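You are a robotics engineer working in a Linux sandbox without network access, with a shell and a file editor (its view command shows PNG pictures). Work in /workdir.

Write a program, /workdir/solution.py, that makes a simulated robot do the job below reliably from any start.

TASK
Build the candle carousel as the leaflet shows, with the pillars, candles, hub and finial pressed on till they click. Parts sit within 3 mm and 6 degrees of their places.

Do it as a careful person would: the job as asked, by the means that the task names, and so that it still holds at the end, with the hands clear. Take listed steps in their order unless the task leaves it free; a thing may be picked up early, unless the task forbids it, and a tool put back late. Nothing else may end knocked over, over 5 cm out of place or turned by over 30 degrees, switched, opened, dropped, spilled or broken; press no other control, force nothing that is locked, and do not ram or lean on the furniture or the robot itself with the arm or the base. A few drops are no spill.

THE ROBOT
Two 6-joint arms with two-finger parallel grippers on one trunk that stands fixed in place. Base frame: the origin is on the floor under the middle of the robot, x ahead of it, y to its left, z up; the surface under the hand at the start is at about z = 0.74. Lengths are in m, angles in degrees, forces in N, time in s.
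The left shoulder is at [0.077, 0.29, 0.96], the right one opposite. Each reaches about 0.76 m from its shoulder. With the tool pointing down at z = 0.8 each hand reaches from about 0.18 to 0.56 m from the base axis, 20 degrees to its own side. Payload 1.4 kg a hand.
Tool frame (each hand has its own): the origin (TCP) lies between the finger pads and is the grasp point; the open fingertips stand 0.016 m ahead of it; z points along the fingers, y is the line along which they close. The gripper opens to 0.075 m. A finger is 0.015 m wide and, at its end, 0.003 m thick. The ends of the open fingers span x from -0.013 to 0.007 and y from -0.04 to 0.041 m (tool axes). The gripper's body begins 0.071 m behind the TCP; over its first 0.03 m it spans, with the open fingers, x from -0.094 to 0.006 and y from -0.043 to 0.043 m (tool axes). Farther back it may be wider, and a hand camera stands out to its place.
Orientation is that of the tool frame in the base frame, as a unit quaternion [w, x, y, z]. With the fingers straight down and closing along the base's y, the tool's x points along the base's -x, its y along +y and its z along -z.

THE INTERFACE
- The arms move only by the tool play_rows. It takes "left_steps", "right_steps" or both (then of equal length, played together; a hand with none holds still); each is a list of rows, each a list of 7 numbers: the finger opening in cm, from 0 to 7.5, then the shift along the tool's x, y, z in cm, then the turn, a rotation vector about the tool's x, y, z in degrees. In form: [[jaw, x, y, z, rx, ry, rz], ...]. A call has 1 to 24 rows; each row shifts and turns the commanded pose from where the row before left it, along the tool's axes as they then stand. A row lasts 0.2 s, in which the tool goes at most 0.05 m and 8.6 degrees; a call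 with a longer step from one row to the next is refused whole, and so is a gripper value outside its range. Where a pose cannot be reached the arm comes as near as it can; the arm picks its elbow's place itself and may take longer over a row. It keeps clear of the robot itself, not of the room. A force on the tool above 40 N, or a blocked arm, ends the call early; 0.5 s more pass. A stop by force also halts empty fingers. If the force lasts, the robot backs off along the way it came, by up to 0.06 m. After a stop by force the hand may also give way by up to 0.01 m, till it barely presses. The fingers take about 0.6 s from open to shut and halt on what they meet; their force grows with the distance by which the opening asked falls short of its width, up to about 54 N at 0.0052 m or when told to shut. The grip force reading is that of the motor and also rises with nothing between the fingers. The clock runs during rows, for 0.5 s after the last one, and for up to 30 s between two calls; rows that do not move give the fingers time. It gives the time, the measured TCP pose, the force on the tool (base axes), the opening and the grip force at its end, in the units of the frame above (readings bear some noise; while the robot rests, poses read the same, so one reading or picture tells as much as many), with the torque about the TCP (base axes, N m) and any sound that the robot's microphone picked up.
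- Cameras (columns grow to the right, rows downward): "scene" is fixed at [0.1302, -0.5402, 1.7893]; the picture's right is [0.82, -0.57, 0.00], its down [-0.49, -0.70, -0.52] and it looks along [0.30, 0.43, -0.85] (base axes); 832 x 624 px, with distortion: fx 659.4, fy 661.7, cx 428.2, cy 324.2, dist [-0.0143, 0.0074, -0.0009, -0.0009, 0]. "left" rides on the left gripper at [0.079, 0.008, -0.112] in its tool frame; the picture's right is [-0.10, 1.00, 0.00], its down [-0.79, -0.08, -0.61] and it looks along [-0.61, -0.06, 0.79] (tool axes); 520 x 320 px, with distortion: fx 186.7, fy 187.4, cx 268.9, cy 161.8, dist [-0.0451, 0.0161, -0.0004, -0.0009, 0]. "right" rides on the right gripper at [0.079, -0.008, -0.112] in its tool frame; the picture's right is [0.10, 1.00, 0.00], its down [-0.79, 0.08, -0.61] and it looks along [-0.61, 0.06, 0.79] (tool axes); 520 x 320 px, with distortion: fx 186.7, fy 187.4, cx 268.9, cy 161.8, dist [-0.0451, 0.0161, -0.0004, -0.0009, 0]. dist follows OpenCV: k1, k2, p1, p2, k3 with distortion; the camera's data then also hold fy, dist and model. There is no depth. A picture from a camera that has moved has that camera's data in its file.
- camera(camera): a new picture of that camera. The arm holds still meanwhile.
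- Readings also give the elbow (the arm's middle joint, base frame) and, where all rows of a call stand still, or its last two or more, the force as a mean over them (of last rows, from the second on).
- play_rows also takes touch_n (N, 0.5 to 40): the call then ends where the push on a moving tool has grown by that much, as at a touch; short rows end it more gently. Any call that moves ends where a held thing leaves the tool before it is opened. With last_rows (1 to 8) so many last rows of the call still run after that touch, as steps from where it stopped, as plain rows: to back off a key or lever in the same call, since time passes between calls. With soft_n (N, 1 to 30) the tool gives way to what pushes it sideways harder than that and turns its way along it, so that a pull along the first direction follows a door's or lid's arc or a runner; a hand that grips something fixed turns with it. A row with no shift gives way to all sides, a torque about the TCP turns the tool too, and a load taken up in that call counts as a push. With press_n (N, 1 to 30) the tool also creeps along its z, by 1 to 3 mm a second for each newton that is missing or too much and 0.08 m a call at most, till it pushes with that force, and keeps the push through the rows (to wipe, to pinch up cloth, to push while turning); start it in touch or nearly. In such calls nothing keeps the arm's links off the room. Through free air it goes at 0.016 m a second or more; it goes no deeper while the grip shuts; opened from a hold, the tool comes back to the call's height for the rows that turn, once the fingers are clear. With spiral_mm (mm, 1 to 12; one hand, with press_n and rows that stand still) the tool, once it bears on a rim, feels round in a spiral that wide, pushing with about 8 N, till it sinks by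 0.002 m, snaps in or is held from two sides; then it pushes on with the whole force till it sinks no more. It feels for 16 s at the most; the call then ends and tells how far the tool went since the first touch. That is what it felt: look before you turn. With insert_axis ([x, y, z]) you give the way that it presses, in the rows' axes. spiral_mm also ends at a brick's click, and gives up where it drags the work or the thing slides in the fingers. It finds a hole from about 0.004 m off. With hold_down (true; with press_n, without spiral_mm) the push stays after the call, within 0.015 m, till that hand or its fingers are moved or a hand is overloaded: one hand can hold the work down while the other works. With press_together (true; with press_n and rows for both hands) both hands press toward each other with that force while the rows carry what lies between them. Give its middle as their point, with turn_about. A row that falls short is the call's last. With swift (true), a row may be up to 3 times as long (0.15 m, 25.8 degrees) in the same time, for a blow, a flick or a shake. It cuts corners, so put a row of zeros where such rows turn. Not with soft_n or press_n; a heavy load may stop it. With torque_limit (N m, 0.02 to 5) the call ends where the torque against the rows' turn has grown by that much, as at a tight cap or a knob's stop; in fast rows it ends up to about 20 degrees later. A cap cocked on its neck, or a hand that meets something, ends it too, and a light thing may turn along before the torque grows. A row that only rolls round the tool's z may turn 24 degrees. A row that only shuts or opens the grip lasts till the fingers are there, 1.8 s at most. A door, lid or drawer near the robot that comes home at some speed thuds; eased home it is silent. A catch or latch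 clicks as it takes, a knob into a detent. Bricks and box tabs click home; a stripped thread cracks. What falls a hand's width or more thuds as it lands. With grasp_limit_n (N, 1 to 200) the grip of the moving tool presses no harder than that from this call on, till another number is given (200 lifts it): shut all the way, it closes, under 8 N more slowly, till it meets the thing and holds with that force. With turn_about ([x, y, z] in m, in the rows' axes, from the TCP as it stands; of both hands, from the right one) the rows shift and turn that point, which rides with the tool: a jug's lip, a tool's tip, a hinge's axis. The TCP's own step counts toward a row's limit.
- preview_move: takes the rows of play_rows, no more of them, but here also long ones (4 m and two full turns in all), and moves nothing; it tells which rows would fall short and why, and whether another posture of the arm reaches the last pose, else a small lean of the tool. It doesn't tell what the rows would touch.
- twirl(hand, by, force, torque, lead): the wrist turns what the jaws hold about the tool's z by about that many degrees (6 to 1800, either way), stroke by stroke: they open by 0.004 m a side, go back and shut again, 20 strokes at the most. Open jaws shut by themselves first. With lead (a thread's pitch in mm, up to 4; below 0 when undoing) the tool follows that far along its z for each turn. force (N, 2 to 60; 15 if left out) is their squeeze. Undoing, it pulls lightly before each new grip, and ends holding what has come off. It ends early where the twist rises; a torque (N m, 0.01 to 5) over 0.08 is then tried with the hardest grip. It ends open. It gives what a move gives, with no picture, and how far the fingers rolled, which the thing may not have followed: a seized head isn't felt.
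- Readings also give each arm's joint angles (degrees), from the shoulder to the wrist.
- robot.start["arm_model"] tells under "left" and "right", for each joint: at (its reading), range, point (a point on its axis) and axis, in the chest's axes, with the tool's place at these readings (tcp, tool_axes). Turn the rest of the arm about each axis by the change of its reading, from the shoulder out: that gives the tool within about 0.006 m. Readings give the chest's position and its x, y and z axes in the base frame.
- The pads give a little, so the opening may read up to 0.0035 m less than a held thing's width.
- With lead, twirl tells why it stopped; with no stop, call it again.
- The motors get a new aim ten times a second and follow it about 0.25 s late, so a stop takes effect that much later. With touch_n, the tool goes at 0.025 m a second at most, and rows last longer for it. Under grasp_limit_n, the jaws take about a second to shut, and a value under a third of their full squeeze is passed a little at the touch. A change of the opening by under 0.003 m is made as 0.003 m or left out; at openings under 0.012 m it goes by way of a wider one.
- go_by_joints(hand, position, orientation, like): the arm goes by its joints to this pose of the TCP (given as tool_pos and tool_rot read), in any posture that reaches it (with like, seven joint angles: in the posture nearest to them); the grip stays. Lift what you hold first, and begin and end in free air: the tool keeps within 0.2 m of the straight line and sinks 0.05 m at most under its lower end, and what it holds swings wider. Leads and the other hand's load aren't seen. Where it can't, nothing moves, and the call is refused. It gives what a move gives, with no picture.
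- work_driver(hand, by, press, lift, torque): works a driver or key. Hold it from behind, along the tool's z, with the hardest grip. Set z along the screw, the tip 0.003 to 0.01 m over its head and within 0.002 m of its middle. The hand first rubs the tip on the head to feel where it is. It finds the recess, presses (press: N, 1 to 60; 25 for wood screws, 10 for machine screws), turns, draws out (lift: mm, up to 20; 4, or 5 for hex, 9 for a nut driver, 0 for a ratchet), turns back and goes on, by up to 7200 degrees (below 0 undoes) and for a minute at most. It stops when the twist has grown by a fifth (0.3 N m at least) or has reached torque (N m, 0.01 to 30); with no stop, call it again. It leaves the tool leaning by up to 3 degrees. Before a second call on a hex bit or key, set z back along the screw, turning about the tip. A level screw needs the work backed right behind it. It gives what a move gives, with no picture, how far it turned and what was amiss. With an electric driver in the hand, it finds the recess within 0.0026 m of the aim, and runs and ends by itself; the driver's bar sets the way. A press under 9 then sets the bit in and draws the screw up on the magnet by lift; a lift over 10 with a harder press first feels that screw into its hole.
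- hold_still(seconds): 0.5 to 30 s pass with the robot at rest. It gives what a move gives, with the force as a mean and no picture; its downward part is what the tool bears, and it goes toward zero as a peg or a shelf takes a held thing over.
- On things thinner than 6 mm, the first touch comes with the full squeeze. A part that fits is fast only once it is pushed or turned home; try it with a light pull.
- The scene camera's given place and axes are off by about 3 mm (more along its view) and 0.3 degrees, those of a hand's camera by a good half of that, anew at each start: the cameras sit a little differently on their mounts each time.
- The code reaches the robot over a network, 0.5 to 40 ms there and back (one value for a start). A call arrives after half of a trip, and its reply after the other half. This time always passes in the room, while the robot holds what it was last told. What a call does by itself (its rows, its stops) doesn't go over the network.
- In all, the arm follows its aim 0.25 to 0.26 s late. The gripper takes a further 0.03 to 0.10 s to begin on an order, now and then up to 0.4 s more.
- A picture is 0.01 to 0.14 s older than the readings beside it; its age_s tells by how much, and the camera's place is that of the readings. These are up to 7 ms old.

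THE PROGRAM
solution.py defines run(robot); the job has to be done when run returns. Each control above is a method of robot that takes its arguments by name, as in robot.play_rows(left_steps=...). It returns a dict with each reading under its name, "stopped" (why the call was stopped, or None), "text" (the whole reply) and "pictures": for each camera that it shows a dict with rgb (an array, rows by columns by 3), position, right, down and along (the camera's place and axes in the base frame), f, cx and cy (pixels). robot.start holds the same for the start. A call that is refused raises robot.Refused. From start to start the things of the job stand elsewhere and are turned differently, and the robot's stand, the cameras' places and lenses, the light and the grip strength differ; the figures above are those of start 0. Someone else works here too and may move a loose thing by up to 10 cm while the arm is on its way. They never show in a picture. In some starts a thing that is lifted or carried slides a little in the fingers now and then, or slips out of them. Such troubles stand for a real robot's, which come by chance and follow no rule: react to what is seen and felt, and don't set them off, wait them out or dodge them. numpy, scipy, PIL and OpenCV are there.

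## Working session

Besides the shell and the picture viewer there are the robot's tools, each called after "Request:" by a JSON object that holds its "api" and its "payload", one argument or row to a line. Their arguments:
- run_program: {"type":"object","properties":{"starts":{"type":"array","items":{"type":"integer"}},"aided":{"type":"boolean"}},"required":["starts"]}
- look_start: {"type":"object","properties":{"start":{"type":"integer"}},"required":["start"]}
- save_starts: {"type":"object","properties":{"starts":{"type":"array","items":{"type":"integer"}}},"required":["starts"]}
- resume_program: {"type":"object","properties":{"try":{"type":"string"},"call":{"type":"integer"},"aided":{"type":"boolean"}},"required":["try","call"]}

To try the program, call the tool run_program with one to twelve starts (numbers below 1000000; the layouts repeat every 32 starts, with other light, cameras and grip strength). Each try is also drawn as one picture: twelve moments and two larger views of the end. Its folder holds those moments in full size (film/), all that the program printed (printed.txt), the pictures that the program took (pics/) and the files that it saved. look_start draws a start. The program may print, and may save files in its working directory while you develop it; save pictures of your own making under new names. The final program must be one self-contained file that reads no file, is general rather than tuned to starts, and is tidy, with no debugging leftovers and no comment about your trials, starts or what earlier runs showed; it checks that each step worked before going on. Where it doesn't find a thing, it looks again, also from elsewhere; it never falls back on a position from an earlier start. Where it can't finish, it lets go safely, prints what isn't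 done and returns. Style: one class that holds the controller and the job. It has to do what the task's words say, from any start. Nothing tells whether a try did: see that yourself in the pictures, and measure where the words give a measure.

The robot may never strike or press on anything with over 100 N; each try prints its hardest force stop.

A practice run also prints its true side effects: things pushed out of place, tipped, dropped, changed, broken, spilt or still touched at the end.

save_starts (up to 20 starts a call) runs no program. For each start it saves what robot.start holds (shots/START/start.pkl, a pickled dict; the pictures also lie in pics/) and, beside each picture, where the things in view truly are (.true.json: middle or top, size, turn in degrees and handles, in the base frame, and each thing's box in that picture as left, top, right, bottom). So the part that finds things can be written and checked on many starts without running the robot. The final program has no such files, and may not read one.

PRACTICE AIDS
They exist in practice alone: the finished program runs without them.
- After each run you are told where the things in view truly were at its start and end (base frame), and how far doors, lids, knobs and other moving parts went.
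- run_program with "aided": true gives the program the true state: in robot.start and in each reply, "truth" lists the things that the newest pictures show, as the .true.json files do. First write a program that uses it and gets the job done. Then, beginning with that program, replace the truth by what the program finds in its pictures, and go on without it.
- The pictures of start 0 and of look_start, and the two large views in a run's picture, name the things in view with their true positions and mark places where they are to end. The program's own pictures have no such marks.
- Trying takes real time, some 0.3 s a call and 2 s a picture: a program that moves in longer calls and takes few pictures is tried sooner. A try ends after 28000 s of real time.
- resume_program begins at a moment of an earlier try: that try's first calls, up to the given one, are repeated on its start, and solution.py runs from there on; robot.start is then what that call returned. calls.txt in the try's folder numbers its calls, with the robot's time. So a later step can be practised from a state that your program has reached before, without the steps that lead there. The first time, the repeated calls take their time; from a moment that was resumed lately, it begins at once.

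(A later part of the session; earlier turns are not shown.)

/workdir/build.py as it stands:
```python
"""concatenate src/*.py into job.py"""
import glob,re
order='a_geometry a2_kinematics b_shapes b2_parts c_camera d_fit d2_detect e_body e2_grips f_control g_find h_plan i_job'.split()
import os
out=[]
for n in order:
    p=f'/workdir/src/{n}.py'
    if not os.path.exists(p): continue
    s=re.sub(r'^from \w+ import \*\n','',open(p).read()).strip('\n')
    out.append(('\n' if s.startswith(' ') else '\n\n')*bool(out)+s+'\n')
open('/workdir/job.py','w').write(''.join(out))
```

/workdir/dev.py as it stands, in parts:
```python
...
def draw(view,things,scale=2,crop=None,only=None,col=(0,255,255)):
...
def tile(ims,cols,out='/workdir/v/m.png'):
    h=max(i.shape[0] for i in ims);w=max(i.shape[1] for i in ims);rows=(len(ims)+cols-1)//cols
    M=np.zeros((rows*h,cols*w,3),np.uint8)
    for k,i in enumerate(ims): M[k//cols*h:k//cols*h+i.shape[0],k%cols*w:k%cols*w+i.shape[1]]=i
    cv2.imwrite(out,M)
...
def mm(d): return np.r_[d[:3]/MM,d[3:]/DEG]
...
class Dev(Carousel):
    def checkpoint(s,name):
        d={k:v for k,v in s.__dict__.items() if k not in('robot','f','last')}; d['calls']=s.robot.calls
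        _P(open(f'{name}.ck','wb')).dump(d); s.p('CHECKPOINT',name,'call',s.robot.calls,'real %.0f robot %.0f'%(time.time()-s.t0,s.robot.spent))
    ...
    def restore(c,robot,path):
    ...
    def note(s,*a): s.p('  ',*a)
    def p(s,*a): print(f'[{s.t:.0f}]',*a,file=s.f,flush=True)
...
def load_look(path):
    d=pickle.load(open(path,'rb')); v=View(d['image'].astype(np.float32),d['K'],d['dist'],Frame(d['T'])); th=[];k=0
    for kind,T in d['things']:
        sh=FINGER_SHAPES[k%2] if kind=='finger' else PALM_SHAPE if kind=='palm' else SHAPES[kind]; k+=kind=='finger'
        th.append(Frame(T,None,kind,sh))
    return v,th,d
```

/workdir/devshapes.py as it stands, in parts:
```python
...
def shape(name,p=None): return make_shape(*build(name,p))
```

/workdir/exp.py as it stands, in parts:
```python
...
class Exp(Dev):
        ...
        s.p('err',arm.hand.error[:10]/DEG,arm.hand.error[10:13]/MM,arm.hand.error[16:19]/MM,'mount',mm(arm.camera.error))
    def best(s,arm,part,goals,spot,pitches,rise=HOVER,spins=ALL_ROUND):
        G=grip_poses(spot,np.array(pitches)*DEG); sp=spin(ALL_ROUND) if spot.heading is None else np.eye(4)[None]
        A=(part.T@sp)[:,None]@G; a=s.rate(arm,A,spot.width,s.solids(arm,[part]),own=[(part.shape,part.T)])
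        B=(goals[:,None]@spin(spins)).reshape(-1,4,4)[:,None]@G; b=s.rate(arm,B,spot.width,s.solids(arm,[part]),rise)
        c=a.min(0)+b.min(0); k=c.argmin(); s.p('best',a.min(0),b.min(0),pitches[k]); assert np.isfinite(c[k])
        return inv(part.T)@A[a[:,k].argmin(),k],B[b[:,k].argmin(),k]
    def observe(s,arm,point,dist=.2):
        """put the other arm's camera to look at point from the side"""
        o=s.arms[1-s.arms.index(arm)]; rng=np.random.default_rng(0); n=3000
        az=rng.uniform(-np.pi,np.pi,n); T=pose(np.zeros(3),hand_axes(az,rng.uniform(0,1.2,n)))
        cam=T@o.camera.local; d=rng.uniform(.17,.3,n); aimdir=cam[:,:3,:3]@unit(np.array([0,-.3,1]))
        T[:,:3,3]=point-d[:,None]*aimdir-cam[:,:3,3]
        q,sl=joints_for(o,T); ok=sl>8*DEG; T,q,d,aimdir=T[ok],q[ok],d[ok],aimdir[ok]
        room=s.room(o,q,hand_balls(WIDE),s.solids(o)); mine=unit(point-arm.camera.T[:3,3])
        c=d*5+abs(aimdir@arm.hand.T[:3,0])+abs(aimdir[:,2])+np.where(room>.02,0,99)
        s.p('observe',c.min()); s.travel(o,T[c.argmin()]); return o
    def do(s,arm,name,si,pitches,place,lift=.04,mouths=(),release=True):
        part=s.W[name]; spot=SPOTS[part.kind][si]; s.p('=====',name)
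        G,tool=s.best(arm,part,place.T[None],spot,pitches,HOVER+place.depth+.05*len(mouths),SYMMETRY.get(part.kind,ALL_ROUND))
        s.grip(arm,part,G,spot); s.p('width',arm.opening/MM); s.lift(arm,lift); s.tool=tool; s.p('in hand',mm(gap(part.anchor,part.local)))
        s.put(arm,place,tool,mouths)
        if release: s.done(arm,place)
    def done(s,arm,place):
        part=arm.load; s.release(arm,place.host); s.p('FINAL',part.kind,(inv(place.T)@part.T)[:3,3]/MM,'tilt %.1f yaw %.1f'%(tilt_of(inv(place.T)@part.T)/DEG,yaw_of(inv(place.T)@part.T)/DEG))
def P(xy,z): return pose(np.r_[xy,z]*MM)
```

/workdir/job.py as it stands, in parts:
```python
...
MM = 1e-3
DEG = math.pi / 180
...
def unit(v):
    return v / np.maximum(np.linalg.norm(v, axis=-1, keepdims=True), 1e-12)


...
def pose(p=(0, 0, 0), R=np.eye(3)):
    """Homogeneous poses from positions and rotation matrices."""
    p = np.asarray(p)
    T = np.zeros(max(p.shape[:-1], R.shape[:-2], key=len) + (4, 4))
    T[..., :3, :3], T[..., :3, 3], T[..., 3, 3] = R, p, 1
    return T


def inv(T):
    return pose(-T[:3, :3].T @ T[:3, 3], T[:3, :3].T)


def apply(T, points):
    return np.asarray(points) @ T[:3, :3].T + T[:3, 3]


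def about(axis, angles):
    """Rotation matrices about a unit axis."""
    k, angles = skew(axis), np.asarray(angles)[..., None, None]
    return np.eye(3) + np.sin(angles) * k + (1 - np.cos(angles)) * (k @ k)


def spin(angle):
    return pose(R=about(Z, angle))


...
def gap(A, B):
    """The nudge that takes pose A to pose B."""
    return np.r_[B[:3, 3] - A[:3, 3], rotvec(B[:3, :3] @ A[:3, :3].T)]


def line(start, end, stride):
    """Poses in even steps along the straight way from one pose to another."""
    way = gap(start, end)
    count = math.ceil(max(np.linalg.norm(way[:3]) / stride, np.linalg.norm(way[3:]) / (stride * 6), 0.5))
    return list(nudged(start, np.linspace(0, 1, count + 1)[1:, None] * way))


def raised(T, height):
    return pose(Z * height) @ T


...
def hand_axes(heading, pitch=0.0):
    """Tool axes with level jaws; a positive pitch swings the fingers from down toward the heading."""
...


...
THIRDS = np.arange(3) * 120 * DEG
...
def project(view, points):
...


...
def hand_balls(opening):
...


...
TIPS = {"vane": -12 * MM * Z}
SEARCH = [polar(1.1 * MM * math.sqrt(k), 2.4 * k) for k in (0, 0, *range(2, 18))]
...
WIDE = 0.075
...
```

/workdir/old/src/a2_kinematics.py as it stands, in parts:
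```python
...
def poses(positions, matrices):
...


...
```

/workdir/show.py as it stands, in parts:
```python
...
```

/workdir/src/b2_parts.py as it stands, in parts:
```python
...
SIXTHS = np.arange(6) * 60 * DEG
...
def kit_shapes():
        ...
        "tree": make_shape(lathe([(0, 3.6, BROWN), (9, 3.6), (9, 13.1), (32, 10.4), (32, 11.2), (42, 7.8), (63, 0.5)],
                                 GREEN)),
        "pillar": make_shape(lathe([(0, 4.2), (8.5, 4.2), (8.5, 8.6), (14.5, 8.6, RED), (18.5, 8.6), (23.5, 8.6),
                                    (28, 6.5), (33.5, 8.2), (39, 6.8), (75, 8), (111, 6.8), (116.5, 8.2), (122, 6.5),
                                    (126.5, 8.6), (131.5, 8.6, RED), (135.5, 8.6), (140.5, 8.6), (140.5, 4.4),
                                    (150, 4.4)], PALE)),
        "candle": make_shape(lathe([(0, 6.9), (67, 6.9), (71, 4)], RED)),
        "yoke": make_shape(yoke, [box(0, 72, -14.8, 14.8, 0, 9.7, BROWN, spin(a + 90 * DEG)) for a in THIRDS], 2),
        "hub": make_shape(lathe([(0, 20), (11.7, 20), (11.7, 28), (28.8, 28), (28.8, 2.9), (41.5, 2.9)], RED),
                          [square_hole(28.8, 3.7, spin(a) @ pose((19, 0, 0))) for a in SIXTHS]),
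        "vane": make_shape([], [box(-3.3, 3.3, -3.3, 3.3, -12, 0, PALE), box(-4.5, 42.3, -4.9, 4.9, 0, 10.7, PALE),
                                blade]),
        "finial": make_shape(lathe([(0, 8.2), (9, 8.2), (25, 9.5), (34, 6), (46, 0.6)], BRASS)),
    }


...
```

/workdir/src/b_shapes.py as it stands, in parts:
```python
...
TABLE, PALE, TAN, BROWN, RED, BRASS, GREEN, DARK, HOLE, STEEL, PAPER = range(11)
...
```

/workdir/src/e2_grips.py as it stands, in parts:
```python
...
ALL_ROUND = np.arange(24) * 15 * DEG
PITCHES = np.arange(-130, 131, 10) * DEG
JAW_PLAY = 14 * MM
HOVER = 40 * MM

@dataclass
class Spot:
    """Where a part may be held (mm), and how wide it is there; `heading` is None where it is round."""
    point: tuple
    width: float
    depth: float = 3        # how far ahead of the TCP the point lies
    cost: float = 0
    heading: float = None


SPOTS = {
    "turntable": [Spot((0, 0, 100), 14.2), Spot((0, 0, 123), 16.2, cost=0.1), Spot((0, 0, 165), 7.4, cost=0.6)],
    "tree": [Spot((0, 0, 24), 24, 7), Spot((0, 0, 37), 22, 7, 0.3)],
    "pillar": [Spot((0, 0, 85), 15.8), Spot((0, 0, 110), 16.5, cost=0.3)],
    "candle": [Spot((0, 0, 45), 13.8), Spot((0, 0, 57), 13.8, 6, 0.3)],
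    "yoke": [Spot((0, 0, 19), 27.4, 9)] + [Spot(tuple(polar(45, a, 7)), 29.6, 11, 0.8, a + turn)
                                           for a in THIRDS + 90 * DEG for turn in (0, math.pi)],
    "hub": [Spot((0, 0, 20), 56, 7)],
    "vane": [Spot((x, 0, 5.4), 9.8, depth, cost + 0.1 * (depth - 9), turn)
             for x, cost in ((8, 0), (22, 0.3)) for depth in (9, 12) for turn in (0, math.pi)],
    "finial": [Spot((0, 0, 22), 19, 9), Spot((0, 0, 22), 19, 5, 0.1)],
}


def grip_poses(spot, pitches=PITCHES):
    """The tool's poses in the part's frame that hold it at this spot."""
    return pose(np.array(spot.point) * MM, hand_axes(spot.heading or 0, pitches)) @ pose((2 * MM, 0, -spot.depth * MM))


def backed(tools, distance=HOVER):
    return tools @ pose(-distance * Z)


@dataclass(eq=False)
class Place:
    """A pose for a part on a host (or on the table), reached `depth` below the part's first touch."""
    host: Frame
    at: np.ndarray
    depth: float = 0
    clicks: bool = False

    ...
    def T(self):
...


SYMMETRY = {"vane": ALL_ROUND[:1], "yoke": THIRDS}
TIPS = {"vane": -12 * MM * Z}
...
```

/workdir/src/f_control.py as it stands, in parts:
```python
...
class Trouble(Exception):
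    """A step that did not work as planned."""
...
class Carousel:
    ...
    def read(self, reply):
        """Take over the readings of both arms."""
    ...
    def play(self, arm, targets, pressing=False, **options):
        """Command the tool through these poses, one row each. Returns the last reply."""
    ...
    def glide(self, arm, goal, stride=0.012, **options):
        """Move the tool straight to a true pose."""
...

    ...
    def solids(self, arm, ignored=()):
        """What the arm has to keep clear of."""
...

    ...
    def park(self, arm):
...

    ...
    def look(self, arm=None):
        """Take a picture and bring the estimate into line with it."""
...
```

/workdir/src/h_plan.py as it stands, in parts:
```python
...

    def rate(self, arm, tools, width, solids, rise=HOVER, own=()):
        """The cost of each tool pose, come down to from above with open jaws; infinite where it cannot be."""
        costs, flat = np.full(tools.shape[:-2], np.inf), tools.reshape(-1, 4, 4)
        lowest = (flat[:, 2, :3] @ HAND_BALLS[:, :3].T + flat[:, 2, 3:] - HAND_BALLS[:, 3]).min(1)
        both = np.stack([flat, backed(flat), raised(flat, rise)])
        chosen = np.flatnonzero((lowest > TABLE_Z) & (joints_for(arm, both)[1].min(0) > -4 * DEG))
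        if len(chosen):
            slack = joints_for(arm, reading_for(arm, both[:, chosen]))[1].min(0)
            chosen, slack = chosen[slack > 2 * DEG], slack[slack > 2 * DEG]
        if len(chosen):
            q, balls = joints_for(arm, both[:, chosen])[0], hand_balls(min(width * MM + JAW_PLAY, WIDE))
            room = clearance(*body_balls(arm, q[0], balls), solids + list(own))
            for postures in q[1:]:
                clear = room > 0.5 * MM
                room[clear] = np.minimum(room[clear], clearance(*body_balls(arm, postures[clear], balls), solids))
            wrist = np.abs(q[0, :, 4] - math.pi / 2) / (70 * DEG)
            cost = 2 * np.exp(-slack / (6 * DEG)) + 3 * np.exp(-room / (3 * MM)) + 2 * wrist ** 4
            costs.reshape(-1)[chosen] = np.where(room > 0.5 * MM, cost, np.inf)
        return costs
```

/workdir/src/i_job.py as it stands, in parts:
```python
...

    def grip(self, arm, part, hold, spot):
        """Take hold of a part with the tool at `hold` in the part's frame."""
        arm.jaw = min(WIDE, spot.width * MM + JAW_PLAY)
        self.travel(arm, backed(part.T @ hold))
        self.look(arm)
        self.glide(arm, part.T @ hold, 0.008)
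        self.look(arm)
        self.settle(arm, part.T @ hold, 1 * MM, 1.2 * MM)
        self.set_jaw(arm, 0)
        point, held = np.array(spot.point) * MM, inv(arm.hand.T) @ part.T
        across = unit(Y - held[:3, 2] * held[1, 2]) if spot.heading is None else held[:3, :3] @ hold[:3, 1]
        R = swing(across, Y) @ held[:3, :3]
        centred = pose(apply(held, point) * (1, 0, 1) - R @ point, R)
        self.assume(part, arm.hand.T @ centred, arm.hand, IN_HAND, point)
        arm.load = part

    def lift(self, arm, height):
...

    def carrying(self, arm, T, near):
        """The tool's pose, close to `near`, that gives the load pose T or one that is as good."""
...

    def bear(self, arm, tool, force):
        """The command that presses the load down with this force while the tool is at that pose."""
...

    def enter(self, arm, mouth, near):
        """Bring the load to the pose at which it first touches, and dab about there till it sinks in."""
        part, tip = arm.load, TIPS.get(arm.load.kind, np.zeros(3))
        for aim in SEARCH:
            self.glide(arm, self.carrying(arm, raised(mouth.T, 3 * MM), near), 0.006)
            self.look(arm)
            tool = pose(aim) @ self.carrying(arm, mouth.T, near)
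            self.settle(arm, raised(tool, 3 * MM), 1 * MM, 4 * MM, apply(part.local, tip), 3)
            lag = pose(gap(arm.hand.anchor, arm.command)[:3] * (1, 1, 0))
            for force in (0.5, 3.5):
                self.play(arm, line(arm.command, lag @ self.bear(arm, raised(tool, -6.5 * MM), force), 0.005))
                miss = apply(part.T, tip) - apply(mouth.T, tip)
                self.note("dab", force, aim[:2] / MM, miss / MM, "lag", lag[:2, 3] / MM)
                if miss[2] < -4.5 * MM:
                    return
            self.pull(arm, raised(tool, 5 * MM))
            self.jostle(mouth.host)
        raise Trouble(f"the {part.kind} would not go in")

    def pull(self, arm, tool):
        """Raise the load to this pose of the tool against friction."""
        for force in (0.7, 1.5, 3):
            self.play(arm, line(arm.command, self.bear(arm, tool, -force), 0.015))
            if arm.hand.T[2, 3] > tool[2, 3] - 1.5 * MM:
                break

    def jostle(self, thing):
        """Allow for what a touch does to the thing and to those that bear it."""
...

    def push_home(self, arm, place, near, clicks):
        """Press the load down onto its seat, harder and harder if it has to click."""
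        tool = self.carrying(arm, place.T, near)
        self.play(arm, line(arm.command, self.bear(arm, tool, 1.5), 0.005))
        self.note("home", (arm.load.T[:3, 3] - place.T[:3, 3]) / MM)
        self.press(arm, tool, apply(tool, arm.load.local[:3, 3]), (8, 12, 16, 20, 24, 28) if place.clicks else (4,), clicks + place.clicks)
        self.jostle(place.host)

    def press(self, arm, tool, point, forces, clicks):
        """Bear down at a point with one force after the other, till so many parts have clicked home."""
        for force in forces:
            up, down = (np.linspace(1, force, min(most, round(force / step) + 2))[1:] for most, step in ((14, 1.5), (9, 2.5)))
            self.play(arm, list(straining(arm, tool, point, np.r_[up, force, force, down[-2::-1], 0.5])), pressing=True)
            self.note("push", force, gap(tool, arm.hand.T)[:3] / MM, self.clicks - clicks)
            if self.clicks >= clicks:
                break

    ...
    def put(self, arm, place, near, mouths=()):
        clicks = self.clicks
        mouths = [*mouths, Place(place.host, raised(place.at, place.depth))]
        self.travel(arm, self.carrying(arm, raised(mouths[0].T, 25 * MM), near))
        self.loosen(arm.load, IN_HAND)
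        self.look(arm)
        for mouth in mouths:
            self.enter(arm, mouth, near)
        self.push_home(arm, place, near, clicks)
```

```bash
cd /workdir && python3 - <<'EOF'
import re
s=open('src/e2_grips.py').read()
a=s.index('@dataclass\nclass Spot'); b=s.index('def backed')
s=s[:a]+'''@dataclass
class Grip:
    """The tool's pose in the part's frame, the point between the pads, the part's width there, and a penalty."""
    hold: np.ndarray
    point: np.ndarray
    width: float
    cost: float


def grips_at(point, width, depth, cost=0.0, heading=0.0, roll=0.0):
    """Grips at all pitches on a point (mm) that lies `depth` ahead of the TCP."""
    point = np.array(point) * MM
    holds = pose(point, about(X, roll) @ hand_axes(heading, PITCHES)) @ pose((2 * MM, 0, -depth * MM))
    return [Grip(hold, point, width * MM, cost) for hold in holds]


def vane_grips():
    grips = []
    for heading in (0, math.pi):
        for x, depth, cost in ((8, 9, 0), (8, 12, 0.3), (22, 9, 0.3), (22, 12, 0.6)):
            grips += grips_at((x, 0, 5.4), 9.8, depth, cost, heading)
        for roll in (-60, -30, 30, 60):
            grips += grips_at((22, 0, 5.4), 14, 10, 3, heading, roll * DEG)
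    return grips


def yoke_grips():
    grips = [grip for heading in ALL_ROUND[:8] for grip in grips_at((0, 0, 19), 27.4, 9, 0, heading)]
    return grips + [grip for turn in (-90, 90) for grip in grips_at((0, 45, 7), 29.6, 11, 0.8, turn * DEG)]


GRIPS = {
    "turntable": grips_at((0, 0, 100), 14.2, 3) + grips_at((0, 0, 123), 16.2, 3, 0.1) + grips_at((0, 0, 165), 7.4, 3, 0.6),
    "tree": grips_at((0, 0, 24), 24, 7) + grips_at((0, 0, 37), 22, 7, 0.3),
    "pillar": grips_at((0, 0, 85), 15.8, 3) + grips_at((0, 0, 110), 16.5, 3, 0.3),
    "candle": grips_at((0, 0, 45), 13.8, 3) + grips_at((0, 0, 57), 13.8, 6, 0.3),
    "yoke": yoke_grips(),
    "hub": grips_at((0, 0, 20), 56, 7),
    "vane": vane_grips(),
    "finial": grips_at((0, 0, 22), 19, 9) + grips_at((0, 0, 22), 19, 5, 0.1),
}


'''+s[b:]
s=s.replace('SYMMETRY = {"vane": ALL_ROUND[:1], "yoke": THIRDS}','SYMMETRY = {"vane": ALL_ROUND[:1], "yoke": THIRDS}')
open('src/e2_grips.py','w').write(s)

s=open('src/h_plan.py').read()
s=s.replace('def rate(self, arm, tools, width,','def rate(self, arm, tools, width,').replace('hand_balls(min(width * MM + JAW_PLAY, WIDE))','hand_balls(min(width + JAW_PLAY, WIDE))')
open('src/h_plan.py','w').write(s)

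s=open('src/i_job.py').read()
s=s.replace('def grip(self, arm, part, hold, spot):','def grip(self, arm, part, hold, grip):').replace('spot.width * MM + JAW_PLAY','grip.width + JAW_PLAY')
s=s.replace('''        point, held = np.array(spot.point) * MM, inv(arm.hand.T) @ part.T
        across = unit(Y - held[:3, 2] * held[1, 2]) if spot.heading is None else held[:3, :3] @ hold[:3, 1]
''','''        point, held = grip.point, inv(arm.hand.T) @ part.T
        axis = held[:3, :3] @ (X if part.kind == "vane" else Z)
        across = unit(Y - axis * axis[1]) if part.kind != "vane" or grip.cost >= 3 else held[:3, :3] @ hold[:3, 1]
''')
open('src/i_job.py','w').write(s)

s=open('exp.py').read()
a=s.index('    def best('); b=s.index('    def observe')
s=s[:a]+'''    def costs(s,arm,part,poses,grips,rise=HOVER,own=False):
        sp=spin(SYMMETRY.get(part.kind,ALL_ROUND)); A=(poses[:,None]@sp).reshape(-1,4,4)[:,None]@np.array([g.hold for g in grips])
        c=np.zeros(A.shape[:2]); w=np.array([g.width for g in grips])
        for width in set(w): c[:,w==width]=s.rate(arm,A[:,w==width],width,s.solids(arm,[part]),rise,own=[(part.shape,part.T)]*own)
        return c.min(0),A[c.argmin(0),np.arange(len(grips))],c.argmin(0)//len(sp)
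    def best(s,arm,part,goals,grips,rise=HOVER):
        a,A,_=s.costs(arm,part,part.T[None],grips,own=True); b,B,which=s.costs(arm,part,goals,grips,rise)
        c=a+b+[g.cost for g in grips]; k=c.argmin(); g=grips[k]
        s.p('best',np.isfinite(a).sum(),np.isfinite(b).sum(),np.isfinite(c).sum(),'cost %.1f %.1f %.1f'%(a[k],b[k],g.cost),'point',g.point/MM,'toolz',g.hold[:3,2].round(2),'goal',which[k]); assert np.isfinite(c[k])
        return g,inv(part.T)@A[k],B[k],which[k]
'''+s[b:]
a=s.index('    def do('); b=s.index('    def done')
s=s[:a]+'''    def do(s,arm,name,places,pick=lambda g:True,lift=.04,mouths=(),release=True):
        part=s.W[name]; s.p('=====',name)
        g,G,tool,k=s.best(arm,part,np.array([p.T for p in places]),[g for g in GRIPS[part.kind] if pick(g)],HOVER+places[0].depth+.05*len(mouths)); place=places[k]
        s.grip(arm,part,G,g); s.p('width',arm.opening/MM); s.lift(arm,lift); s.tool=tool; s.p('in hand',mm(gap(part.anchor,part.local)))
        s.put(arm,place,tool,mouths)
        if release: s.done(arm,place)
        return place
'''+s[b:]
open('exp.py','w').write(s)
EOF
python3 build.py
cat > solution.py <<'EOF'
import sys; sys.path.insert(0,'/workdir')
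from exp import *
def run(robot):
    s=Exp.restore(robot,'/workdir/runs/027_start0/yoke.ck')
    R,L=s.R,s.L; W=s.W; base=W['base']; tt=W['turntable']; s.verbose=False; s.clicks=0
    s.park(R); s.look()
    s.do(L,'hub',[Place(tt,P((0,0),185),.012,True)])
    s.checkpoint('hub')
EOF
python3 mock.py runs/027_start0/yoke.ck; cat /tmp/mock/log.txt | head -20
```

```text
mock ok 20 51.40000000000001 2.993234634399414
[7] LOOK 57 scene moved [0. 0. 0. 0. 0. 0.] 0.57s base 0.00/277 rack 0.00/322 pill 0.00/55 cand 0.00/26 pill 0.00/68 cand 0.00/24 pill 0.00/55 cand 0.00/24 tree 0.00/20 tree 0.00/27 tree 0.00/23 yoke 0.00/221 tray 0.00/379 vane 0.00/70 hub 0.00/102 fini 0.00/28 turn 0.00/107 bloc 0.00/139 vane 0.00/57 vane 0.00/63 vane 0.00/57 vane 0.00/75 vane 0.00/72
[7] ===== hub
[7] best 10 14 6 cost 0.4 0.0 0.0 point [ 0.  0. 20.] toolz [ 0.6  0.  -0.8] goal 0
[12] LOOK 58 left moved [0. 0. 0. 0. 0. 0.] 0.48s base 0.00/179 rack 0.00/85 pill 0.00/55 cand 0.00/60 pill 0.00/48 cand 0.00/20 cand 0.00/16 tree 0.00/40 tree 0.00/32 tree 0.00/24 yoke 0.00/140 hub 0.00/167 turn 0.00/238 bloc 0.00/19 fing 0.00/108 fing 0.00/103
[14] LOOK 59 left moved [0. 0. 0. 0. 0. 0.] 0.38s base 0.00/175 rack 0.00/65 cand 0.00/66 cand 0.00/19 pill 0.00/89 cand 0.00/17 tree 0.00/50 tree 0.00/20 yoke 0.00/118 hub 0.00/190 turn 0.00/186 bloc 0.00/18 fing 0.00/108 fing 0.00/103
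[14] width 12.0
[16] LOOK 60 left moved [0. 0. 0. 0. 0. 0.] 0.27s base 0.00/193 rack 0.00/43 cand 0.00/77 pill 0.00/97 tree 0.00/46 tree 0.00/26 yoke 0.00/148 hub 0.00/144 fini 0.00/20 turn 0.00/229
[16] in hand [0. 0. 0. 0. 0. 0.]
[19] LOOK 61 left moved [0. 0. 0. 0. 0. 0.] 0.19s base 0.00/84 rack 0.00/25 pill 0.00/53 yoke 0.00/331 hub 0.00/150 turn 0.00/75 vane 0.00/24
[20] LOOK 62 left moved [0. 0. 0. 0. 0. 0.] 0.24s base 0.00/100 rack 0.00/35 pill 0.00/34 pill 0.00/80 yoke 0.00/372 hub 0.00/150 turn 0.00/96 vane 0.00/46
[22]    dab 0.5 [0. 0.] [-2.2  1.  -9.8] lag [0. 0.]
[23]    home [-6.9  3.  -9.7]
[26]    push 8 [-2.   0.8 -3.2] -1
[29]    push 12 [-2.   0.8 -3.2] -1
[34]    push 16 [-2.   0.8 -3.2] -1
[39]    push 20 [-2.   0.9 -3.2] -1
[44]    push 24 [-2.   0.9 -3.2] -1
[49]    push 28 [-2.   0.9 -3.2] -1
[51] LOOK 63 left moved [0. 0. 0. 0. 0. 0.] 0.46s base 0.00/96 rack 0.00/85 pill 0.00/38 pill 0.00/27 pill 0.00/86 yoke 0.00/347 hub 0.00/155 turn 0.00/103 bloc 0.00/34 vane 0.00/113 fing 0.00/114 fing 0.00/92
[51] FINAL hub [ 0.6 -2.5 -3.2] tilt 0.7 yaw -135.0
```

Request:
{"api": "resume_program", "payload": {
  "try": "027_start0",
  "call": 193,
  "aided": true
}}

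```text
start 0: the program ran to its end; ended at 316 s after 35 calls; force stops 0; side effects: none; picture: runs/029_start0/film.png
truly, at the start (base frame, m): carousel base middle [0.504, 0.101, 0.756], turned -93.0 degrees; turntable middle [0.311, -0.35, 0.83], turned -70.0 degrees; fir tree middle [0.485, -0.121, 0.771], turned -172.0 degrees; fir tree middle [0.272, 0.006, 0.771], turned 43.0 degrees; fir tree middle [0.299, -0.045, 0.771], turned -175.0 degrees; three-armed yoke middle [0.622, -0.37, 0.752], turned -167.0 degrees; vane middle [0.405, 0.566, 0.747], turned 64.0 degrees; vane middle [0.381, 0.321, 0.752], turned 61.0 degrees; vane middle [0.593, 0.293, 0.747], turned 10.0 degrees; vane middle [0.642, 0.541, 0.747], turned -177.0 degrees; vane middle [0.54, 0.39, 0.767], turned 0.0 degrees; vane middle [0.705, 0.375, 0.747], turned -95.0 degrees; pillar middle [0.428, -0.088, 0.825], turned -92.0 degrees; candle middle [0.373, -0.086, 0.783], turned -92.0 degrees; pillar middle [0.426, -0.14, 0.825], turned -92.0 degrees; candle middle [0.371, -0.138, 0.783], turned -92.0 degrees
truly, at the end (base frame, m): carousel base middle [0.505, 0.101, 0.756], turned -92.0 degrees; turntable middle [0.504, 0.1, 0.845], turned 55.0 degrees; fir tree middle [0.474, 0.086, 0.801], turned 124.0 degrees; fir tree middle [0.272, 0.006, 0.771], turned 43.0 degrees; fir tree middle [0.299, -0.045, 0.771], turned -175.0 degrees; three-armed yoke middle [0.522, 0.1, 0.902], turned -92.0 degrees; vane middle [0.405, 0.566, 0.747], turned 64.0 degrees; vane middle [0.381, 0.321, 0.752], turned 61.0 degrees; vane middle [0.593, 0.293, 0.747], turned 10.0 degrees; vane middle [0.54, 0.39, 0.767], turned 0.0 degrees; vane middle [0.705, 0.375, 0.747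], turned -95.0 degrees; pillar middle [0.577, 0.098, 0.824], turned -42.0 degrees; candle middle [0.407, 0.105, 0.797], turned -78.0 degrees; pillar middle [0.47, 0.165, 0.824], turned -61.0 degrees; candle middle [0.369, -0.139, 0.783], turned -92.0 degrees; pillar middle [0.466, 0.039, 0.823], turned -78.0 degrees
```

```bash
cd /workdir && cat runs/029_start0/log.txt | cut -c1-220; python3 show.py 29 3 3 58:hub:130 59:hub:130 60:hub:130 61:hub:130 62:hub:130 63:hub:130
```

```text
[258] LOOK 57 scene moved [-0.   0.3  0.8 -0.   0.  -0. ] 1.41s pill 0.54/65
[258] ===== hub
[258] best 10 14 6 cost 0.4 0.0 0.0 point [ 0.  0. 20.] toolz [ 0.6  0.  -0.8] goal 0
[264] LOOK 58 left moved [-0.5 -0.5 -0.8  0.   0.1  0. ] 0.94s turn 0.50/250
[266] LOOK 59 left moved [ 0.3 -0.  -0.  -0.1  0.1 -0. ] 0.81s hub 0.37/190 turn 0.47/183
[268] width 54.699999999999996
[270] LOOK 60 left moved [-0.9 -1.  -0.9 -0.   0.1 -0.2] 0.98s hub 0.40/167
[270] in hand [ 0.1  0.1 -0.1  0.3 -0.1 -0.3]
[274] LOOK 61 left moved [ 0.2 -0.2  0.4  0.1  0.2 -0.2] 0.94s hub 0.86/149 turn 0.18/59
[276] LOOK 62 left moved [-0.2  0.   0.1  0.1  0.  -0.1] 0.71s hub 0.81/155 turn 0.32/86
[278]    dab 0.5 [0. 0.] [ 3.2 -1.8  1.6] lag [1.3 1.3]
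[279]    dab 3.5 [0. 0.] [ 2.7 -0.9  0.7] lag [1.3 1.3]
[281] LOOK 63 left moved [ 0.1 -0.1 -0.   0.  -0.1  0.1] 0.69s hub 0.80/155
[284]  play l 3  at [501.5 101.  967.5] w 54.7 heard: pop, pop
[284]    dab 0.5 [0. 0.] [ 6.  -3.1  1.5] lag [-1.   1.8]
[286]  play l 5  at [493.5 104.9 956.6] w 54.7 heard: pop
[286]    dab 3.5 [0. 0.] [-2.9  1.1 -9.6] lag [-1.   1.8]
[287]  play l 3  at [496.9 103.6 957.4] w 54.7 heard: snap
[287]    home [ 0.6 -0.3  3.3]
[290]    push 8 [-0.3 -0.8  3.8] -3
[294]    push 12 [ 0.9 -0.6  3.6] -3
[299]    push 16 [-0.4 -0.3  3.1] -3
[304]  play l 23 {'pressing': True} at [494.7 104.9 956.3] w 54.7 heard: snap
[304]    push 20 [-1.8  1.2  2.1] -2
[309]    push 24 [-1.6  0.1  2. ] -2
[314]    push 28 [-1.7 -0.   1.6] -2
[316] LOOK 64 left moved [ 0.4  0.3 -0.1  0.  -0.   0.2] 0.74s 
[316] FINAL hub [ 0.1 -1.   1.9] tilt 0.4 yaw -133.8
[316] CHECKPOINT hub call 228 real 45 robot 42
```

View /workdir/v/m.png

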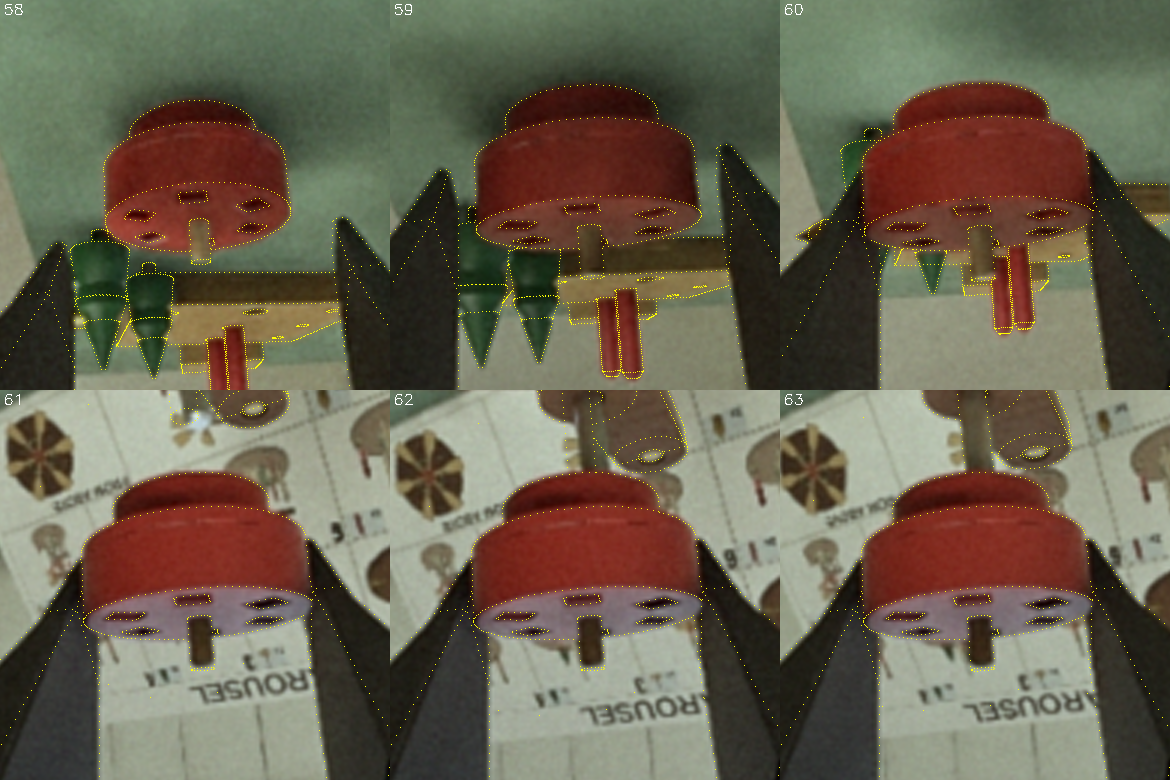

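```bash
cd /workdir && python3 - <<'EOF'
from dev import *
ims=[]
for n in (61,62,63,64):
    v,th,d=load_look(f'runs/029_start0/looks/{n:03d}.pkl'); t=[t for t in th if t.kind=='turntable'][0]
    c=project(v,apply(t.T,[0,0,.175]))
    ims+=[draw(v,th,3.5,(*c,85),only=[]),draw(v,th,3.5,(*c,85))]
tile(ims[::2]+ims[1::2],4)
EOF
```

```text
(no output)
```

View /workdir/v/m.png

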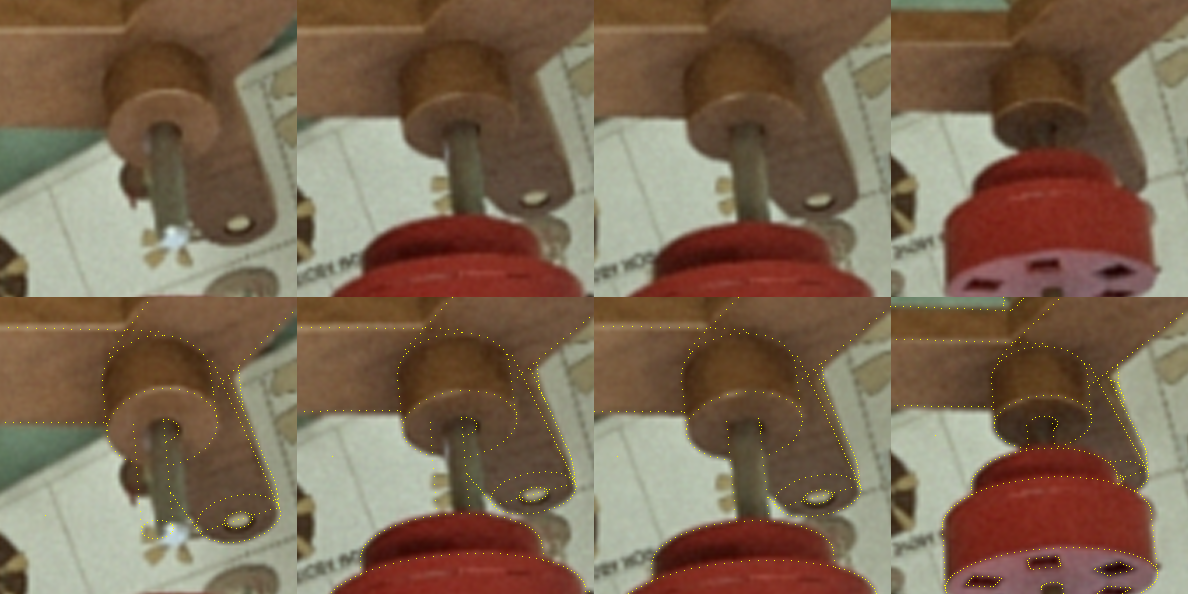

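```bash
cd /workdir && python3 - <<'EOF'
s=open('src/i_job.py').read()
a=s.index('    def enter('); b=s.index('    def pull(')
s=s[:a]+'''    def descend(self, arm, tool, depth):
        """Lower the load in small steps past the pose of its first touch. Returns how deep it got."""
        tip = apply(arm.load.local, TIPS.get(arm.load.kind, np.zeros(3)))
        lag, force, height = gap(arm.hand.anchor, arm.command)[:3], 0.0, np.inf
        for _ in range(30):
            miss = apply(arm.hand.T, tip) - apply(tool, tip)
            stuck, height = miss[2] > height - 0.6 * MM, miss[2]
            self.note("down", miss / MM, "lag", lag / MM, force)
            if height < -depth or stuck and force > 3:
                break
            step = 3.5 * MM if height < -4 * MM else 2 * MM
            if height > 2.5 * MM:
                lag -= np.r_[0.7 * miss[:2], stuck * 1.5 * MM]
                step -= min(np.linalg.norm(miss[:2]) / 2, 1 * MM)
            else:
                force = force + 1.1 if stuck else force / 2
            self.play(arm, line(arm.command, pose(lag) @ self.bear(arm, raised(tool, height - step), force), 0.008))
        return -height

    def enter(self, arm, mouth, near, depth):
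        """Bring the load to the pose at which it first touches, and dab about there till it sinks in."""
        for aim in SEARCH:
            self.glide(arm, self.carrying(arm, raised(mouth.T, 9 * MM), near), 0.006)
            self.look(arm)
            tool = pose(aim) @ self.carrying(arm, mouth.T, near)
            if self.descend(arm, tool, depth) > 4.5 * MM:
                return
            self.pull(arm, raised(tool, 14 * MM))
            self.jostle(mouth.host)
        raise Trouble(f"the {arm.load.kind} would not go in")

'''+s[b:]
a=s.index('    def push_home('); b=s.index('    def press(')
s=s[:a]+'''    def push_home(self, arm, place, near, clicks):
        """Press the load down onto its seat, harder and harder if it has to click."""
        upright = self.carrying(arm, pose(arm.load.T[:3, 3], place.T[:3, :3]), near)
        self.note("home", (arm.load.T[:3, 3] - place.T[:3, 3]) / MM, gap(upright, arm.hand.T)[3:] / DEG)
        if place.clicks:
            self.press(arm, upright, arm.load.T[:3, 3], (8, 12, 16, 20, 24, 28), clicks + 1)
        else:
            self.play(arm, line(arm.command, self.bear(arm, upright, 0.5), 0.01))
        self.jostle(place.host)

'''+s[b:]
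s=s.replace('''        for mouth in mouths:
            self.enter(arm, mouth, near)
''','''        for mouth in mouths:
            self.enter(arm, mouth, near, place.depth + 3 * MM)
''')
open('src/i_job.py','w').write(s)
s=open('src/b2_parts.py').read()
s=s.replace('(28.8, 2.9), (41.5, 2.9)], RED)','(28.8, 2.9, STEEL), (40.5, 2.9)], RED)')
open('src/b2_parts.py','w').write(s)
EOF
python3 build.py
cat > solution.py <<'EOF'
import sys; sys.path.insert(0,'/workdir')
from exp import *
def run(robot):
    s=Exp.restore(robot,'/workdir/runs/027_start0/yoke.ck')
    R,L=s.R,s.L; W=s.W; base=W['base']; tt=W['turntable']; s.verbose=False; s.clicks=0
    s.park(R); s.look()
    s.do(L,'hub',[Place(tt,P((0,0),187),.012,True)])
    s.checkpoint('hub')
    holes=[Place(W['hub'],spin(a)@P((19,0),28.8),.012) for a in SIXTHS]
    for name in ('vane4','vanel3'):
        holes.remove(s.do(L,name,holes,lambda g:g.cost<3))
        s.checkpoint(name)
EOF
python3 mock.py runs/027_start0/yoke.ck; grep -v LOOK /tmp/mock/log.txt | grep -v push | head -50
```

```text
mock ok 66 100.00000000000004 8.42250943183899
[7] ===== hub
[7] best 10 14 6 cost 0.4 0.0 0.0 point [ 0.  0. 20.] toolz [ 0.6  0.  -0.8] goal 0
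[14] width 12.0
[16] in hand [0. 0. 0. 0. 0. 0.]
[20]    down [0. 0. 9.] lag [0. 0. 0.] 0.0
[21]    down [0. 0. 7.] lag [-0. -0.  0.] 0.0
[22]    down [-0.  -0.1  5. ] lag [-0. -0.  0.] 0.0
[22]    down [-0.   0.1  3.1] lag [-0.  0.  0.] 0.0
[23]    down [-0.1 -0.   1.1] lag [-0. -0.  0.] 0.0
[24]    down [-0.1 -0.  -0.9] lag [-0. -0.  0.] 0.0
[24]    down [-0.1 -0.  -2.9] lag [-0. -0.  0.] 0.0
[25]    down [-0.1  0.  -4.8] lag [-0. -0.  0.] 0.0
[26]    down [-0.   0.  -8.4] lag [-0. -0.  0.] 0.0
[26]    down [  0.    0.  -11.9] lag [-0. -0.  0.] 0.0
[27]    down [ -0.   -0.  -15.4] lag [-0. -0.  0.] 0.0
[27]    home [-0.5 -0.3 -3.4] [0. 0. 0.]
[56] FINAL hub [ 1.2 -2.7 -6.6] tilt 0.7 yaw -135.0
[56] CHECKPOINT hub call 226 real 5 robot 0
[56] ===== vane4
[56] best 17 58 6 cost 0.6 0.2 0.3 point [22.   0.   5.4] toolz [ 0.6  0.  -0.8] goal 4
[62] width 12.0
[63] in hand [0. 0. 0. 0. 0. 0.]
[67]    down [-0.  0.  9.] lag [0. 0. 0.] 0.0
[68]    down [-0.  0.  7.] lag [ 0. -0.  0.] 0.0
[69]    down [ 0.1 -0.1  5. ] lag [ 0. -0.  0.] 0.0
[70]    down [-0.  -0.   3.1] lag [-0.  0.  0.] 0.0
[70]    down [-0.   0.1  1.1] lag [0. 0. 0.] 0.0
[71]    down [-0. -0. -1.] lag [0. 0. 0.] 0.0
[72]    down [-0.  0. -3.] lag [0. 0. 0.] 0.0
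[72]    down [ 0.  0. -5.] lag [0. 0. 0.] 0.0
[73]    down [ 0.   0.  -8.6] lag [0. 0. 0.] 0.0
[74]    down [  0.1   0.  -12. ] lag [0. 0. 0.] 0.0
[74]    down [ -0.   -0.  -15.5] lag [0. 0. 0.] 0.0
[74]    home [-0.3 -0.3 -3.5] [ 0. -0.  0.]
[77] FINAL vane [-2.2 -0.4 -6.4] tilt 0.6 yaw -0.0
[77] CHECKPOINT vane4 call 251 real 7 robot 0
[77] ===== vanel3
[77] best 1 50 1 cost 2.9 1.7 0.3 point [8.  0.  5.4] toolz [-0.5  0.  -0.9] goal 1
[83] width 12.0
[85] in hand [0. 0. 0. 0. 0. 0.]
[90]    down [ 0. -0.  9.] lag [0. 0. 0.] 0.0
[91]    down [ 0.  -0.   7.1] lag [-0.  0.  0.] 0.0
[92]    down [0.  0.  5.1] lag [-0.  0.  0.] 0.0
[92]    down [-0.   0.   3.1] lag [-0.  0.  0.] 0.0
[93]    down [-0.  -0.   1.1] lag [-0.  0.  0.] 0.0
[94]    down [-0.  -0.  -0.8] lag [-0.  0.  0.] 0.0
[95]    down [-0.   0.  -2.8] lag [-0.  0.  0.] 0.0
[95]    down [-0.   0.1 -4.8] lag [-0.  0.  0.] 0.0
[96]    down [-0.  -0.  -8.2] lag [-0.  0.  0.] 0.0
[97]    down [  0.    0.  -11.7] lag [-0.  0.  0.] 0.0
```

Request:
{"api": "resume_program", "payload": {
  "try": "027_start0",
  "call": 193,
  "aided": true
}}

```text
start 0: the program crashed; ended at 464 s after 238 calls; force stops 0; side effects: carousel hub is still touched; picture: runs/030_start0/film.png
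truly, at the start (base frame, m): carousel base middle [0.504, 0.101, 0.756], turned -93.0 degrees; turntable middle [0.311, -0.35, 0.83], turned -70.0 degrees; fir tree middle [0.485, -0.121, 0.771], turned -172.0 degrees; fir tree middle [0.272, 0.006, 0.771], turned 43.0 degrees; fir tree middle [0.299, -0.045, 0.771], turned -175.0 degrees; three-armed yoke middle [0.622, -0.37, 0.752], turned -167.0 degrees; vane middle [0.405, 0.566, 0.747], turned 64.0 degrees; vane middle [0.381, 0.321, 0.752], turned 61.0 degrees; vane middle [0.593, 0.293, 0.747], turned 10.0 degrees; vane middle [0.642, 0.541, 0.747], turned -177.0 degrees; vane middle [0.54, 0.39, 0.767], turned 0.0 degrees; vane middle [0.705, 0.375, 0.747], turned -95.0 degrees; pillar middle [0.428, -0.088, 0.825], turned -92.0 degrees; candle middle [0.373, -0.086, 0.783], turned -92.0 degrees; pillar middle [0.426, -0.14, 0.825], turned -92.0 degrees; candle middle [0.371, -0.138, 0.783], turned -92.0 degrees
truly, at the end (base frame, m): carousel base middle [0.505, 0.101, 0.756], turned -92.0 degrees; turntable middle [0.504, 0.101, 0.844], turned 55.0 degrees; fir tree middle [0.474, 0.087, 0.801], turned 123.0 degrees; fir tree middle [0.272, 0.006, 0.771], turned 43.0 degrees; fir tree middle [0.299, -0.045, 0.771], turned -175.0 degrees; three-armed yoke middle [0.523, 0.1, 0.901], turned -92.0 degrees; vane middle [0.405, 0.566, 0.747], turned 64.0 degrees; vane middle [0.381, 0.321, 0.752], turned 61.0 degrees; vane middle [0.593, 0.293, 0.747], turned 10.0 degrees; vane middle [0.54, 0.39, 0.767], turned 0.0 degrees; vane middle [0.705, 0.375, 0.747], turned -95.0 degrees; pillar middle [0.578, 0.098, 0.823], turned -44.0 degrees; candle middle [0.407, 0.105, 0.797], turned -78.0 degrees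; pillar middle [0.471, 0.166, 0.823], turned -62.0 degrees; candle middle [0.369, -0.139, 0.783], turned -92.0 degrees; pillar middle [0.466, 0.039, 0.823], turned -78.0 degrees
Traceback (most recent call last):
  File "solution.py", line 7, in run
    s.do(L,'hub',[Place(tt,P((0,0),187),.012,True)])
    ~~~~^^^^^^^^^^^^^^^^^^^^^^^^^^^^^^^^^^^^^^^^^^^^
  File "/workdir/exp.py", line 41, in do
    s.put(arm,place,tool,mouths)
    ~~~~~^^^^^^^^^^^^^^^^^^^^^^^
  File "/workdir/job.py", line 1247, in put
    self.enter(arm, mouth, near, place.depth + 3 * MM)
    ~~~~~~~~~~^^^^^^^^^^^^^^^^^^^^^^^^^^^^^^^^^^^^^^^^
  File "/workdir/job.py", line 1199, in enter
    raise Trouble(f"the {arm.load.kind} would not go in")
job.Trouble: the hub would not go in
```

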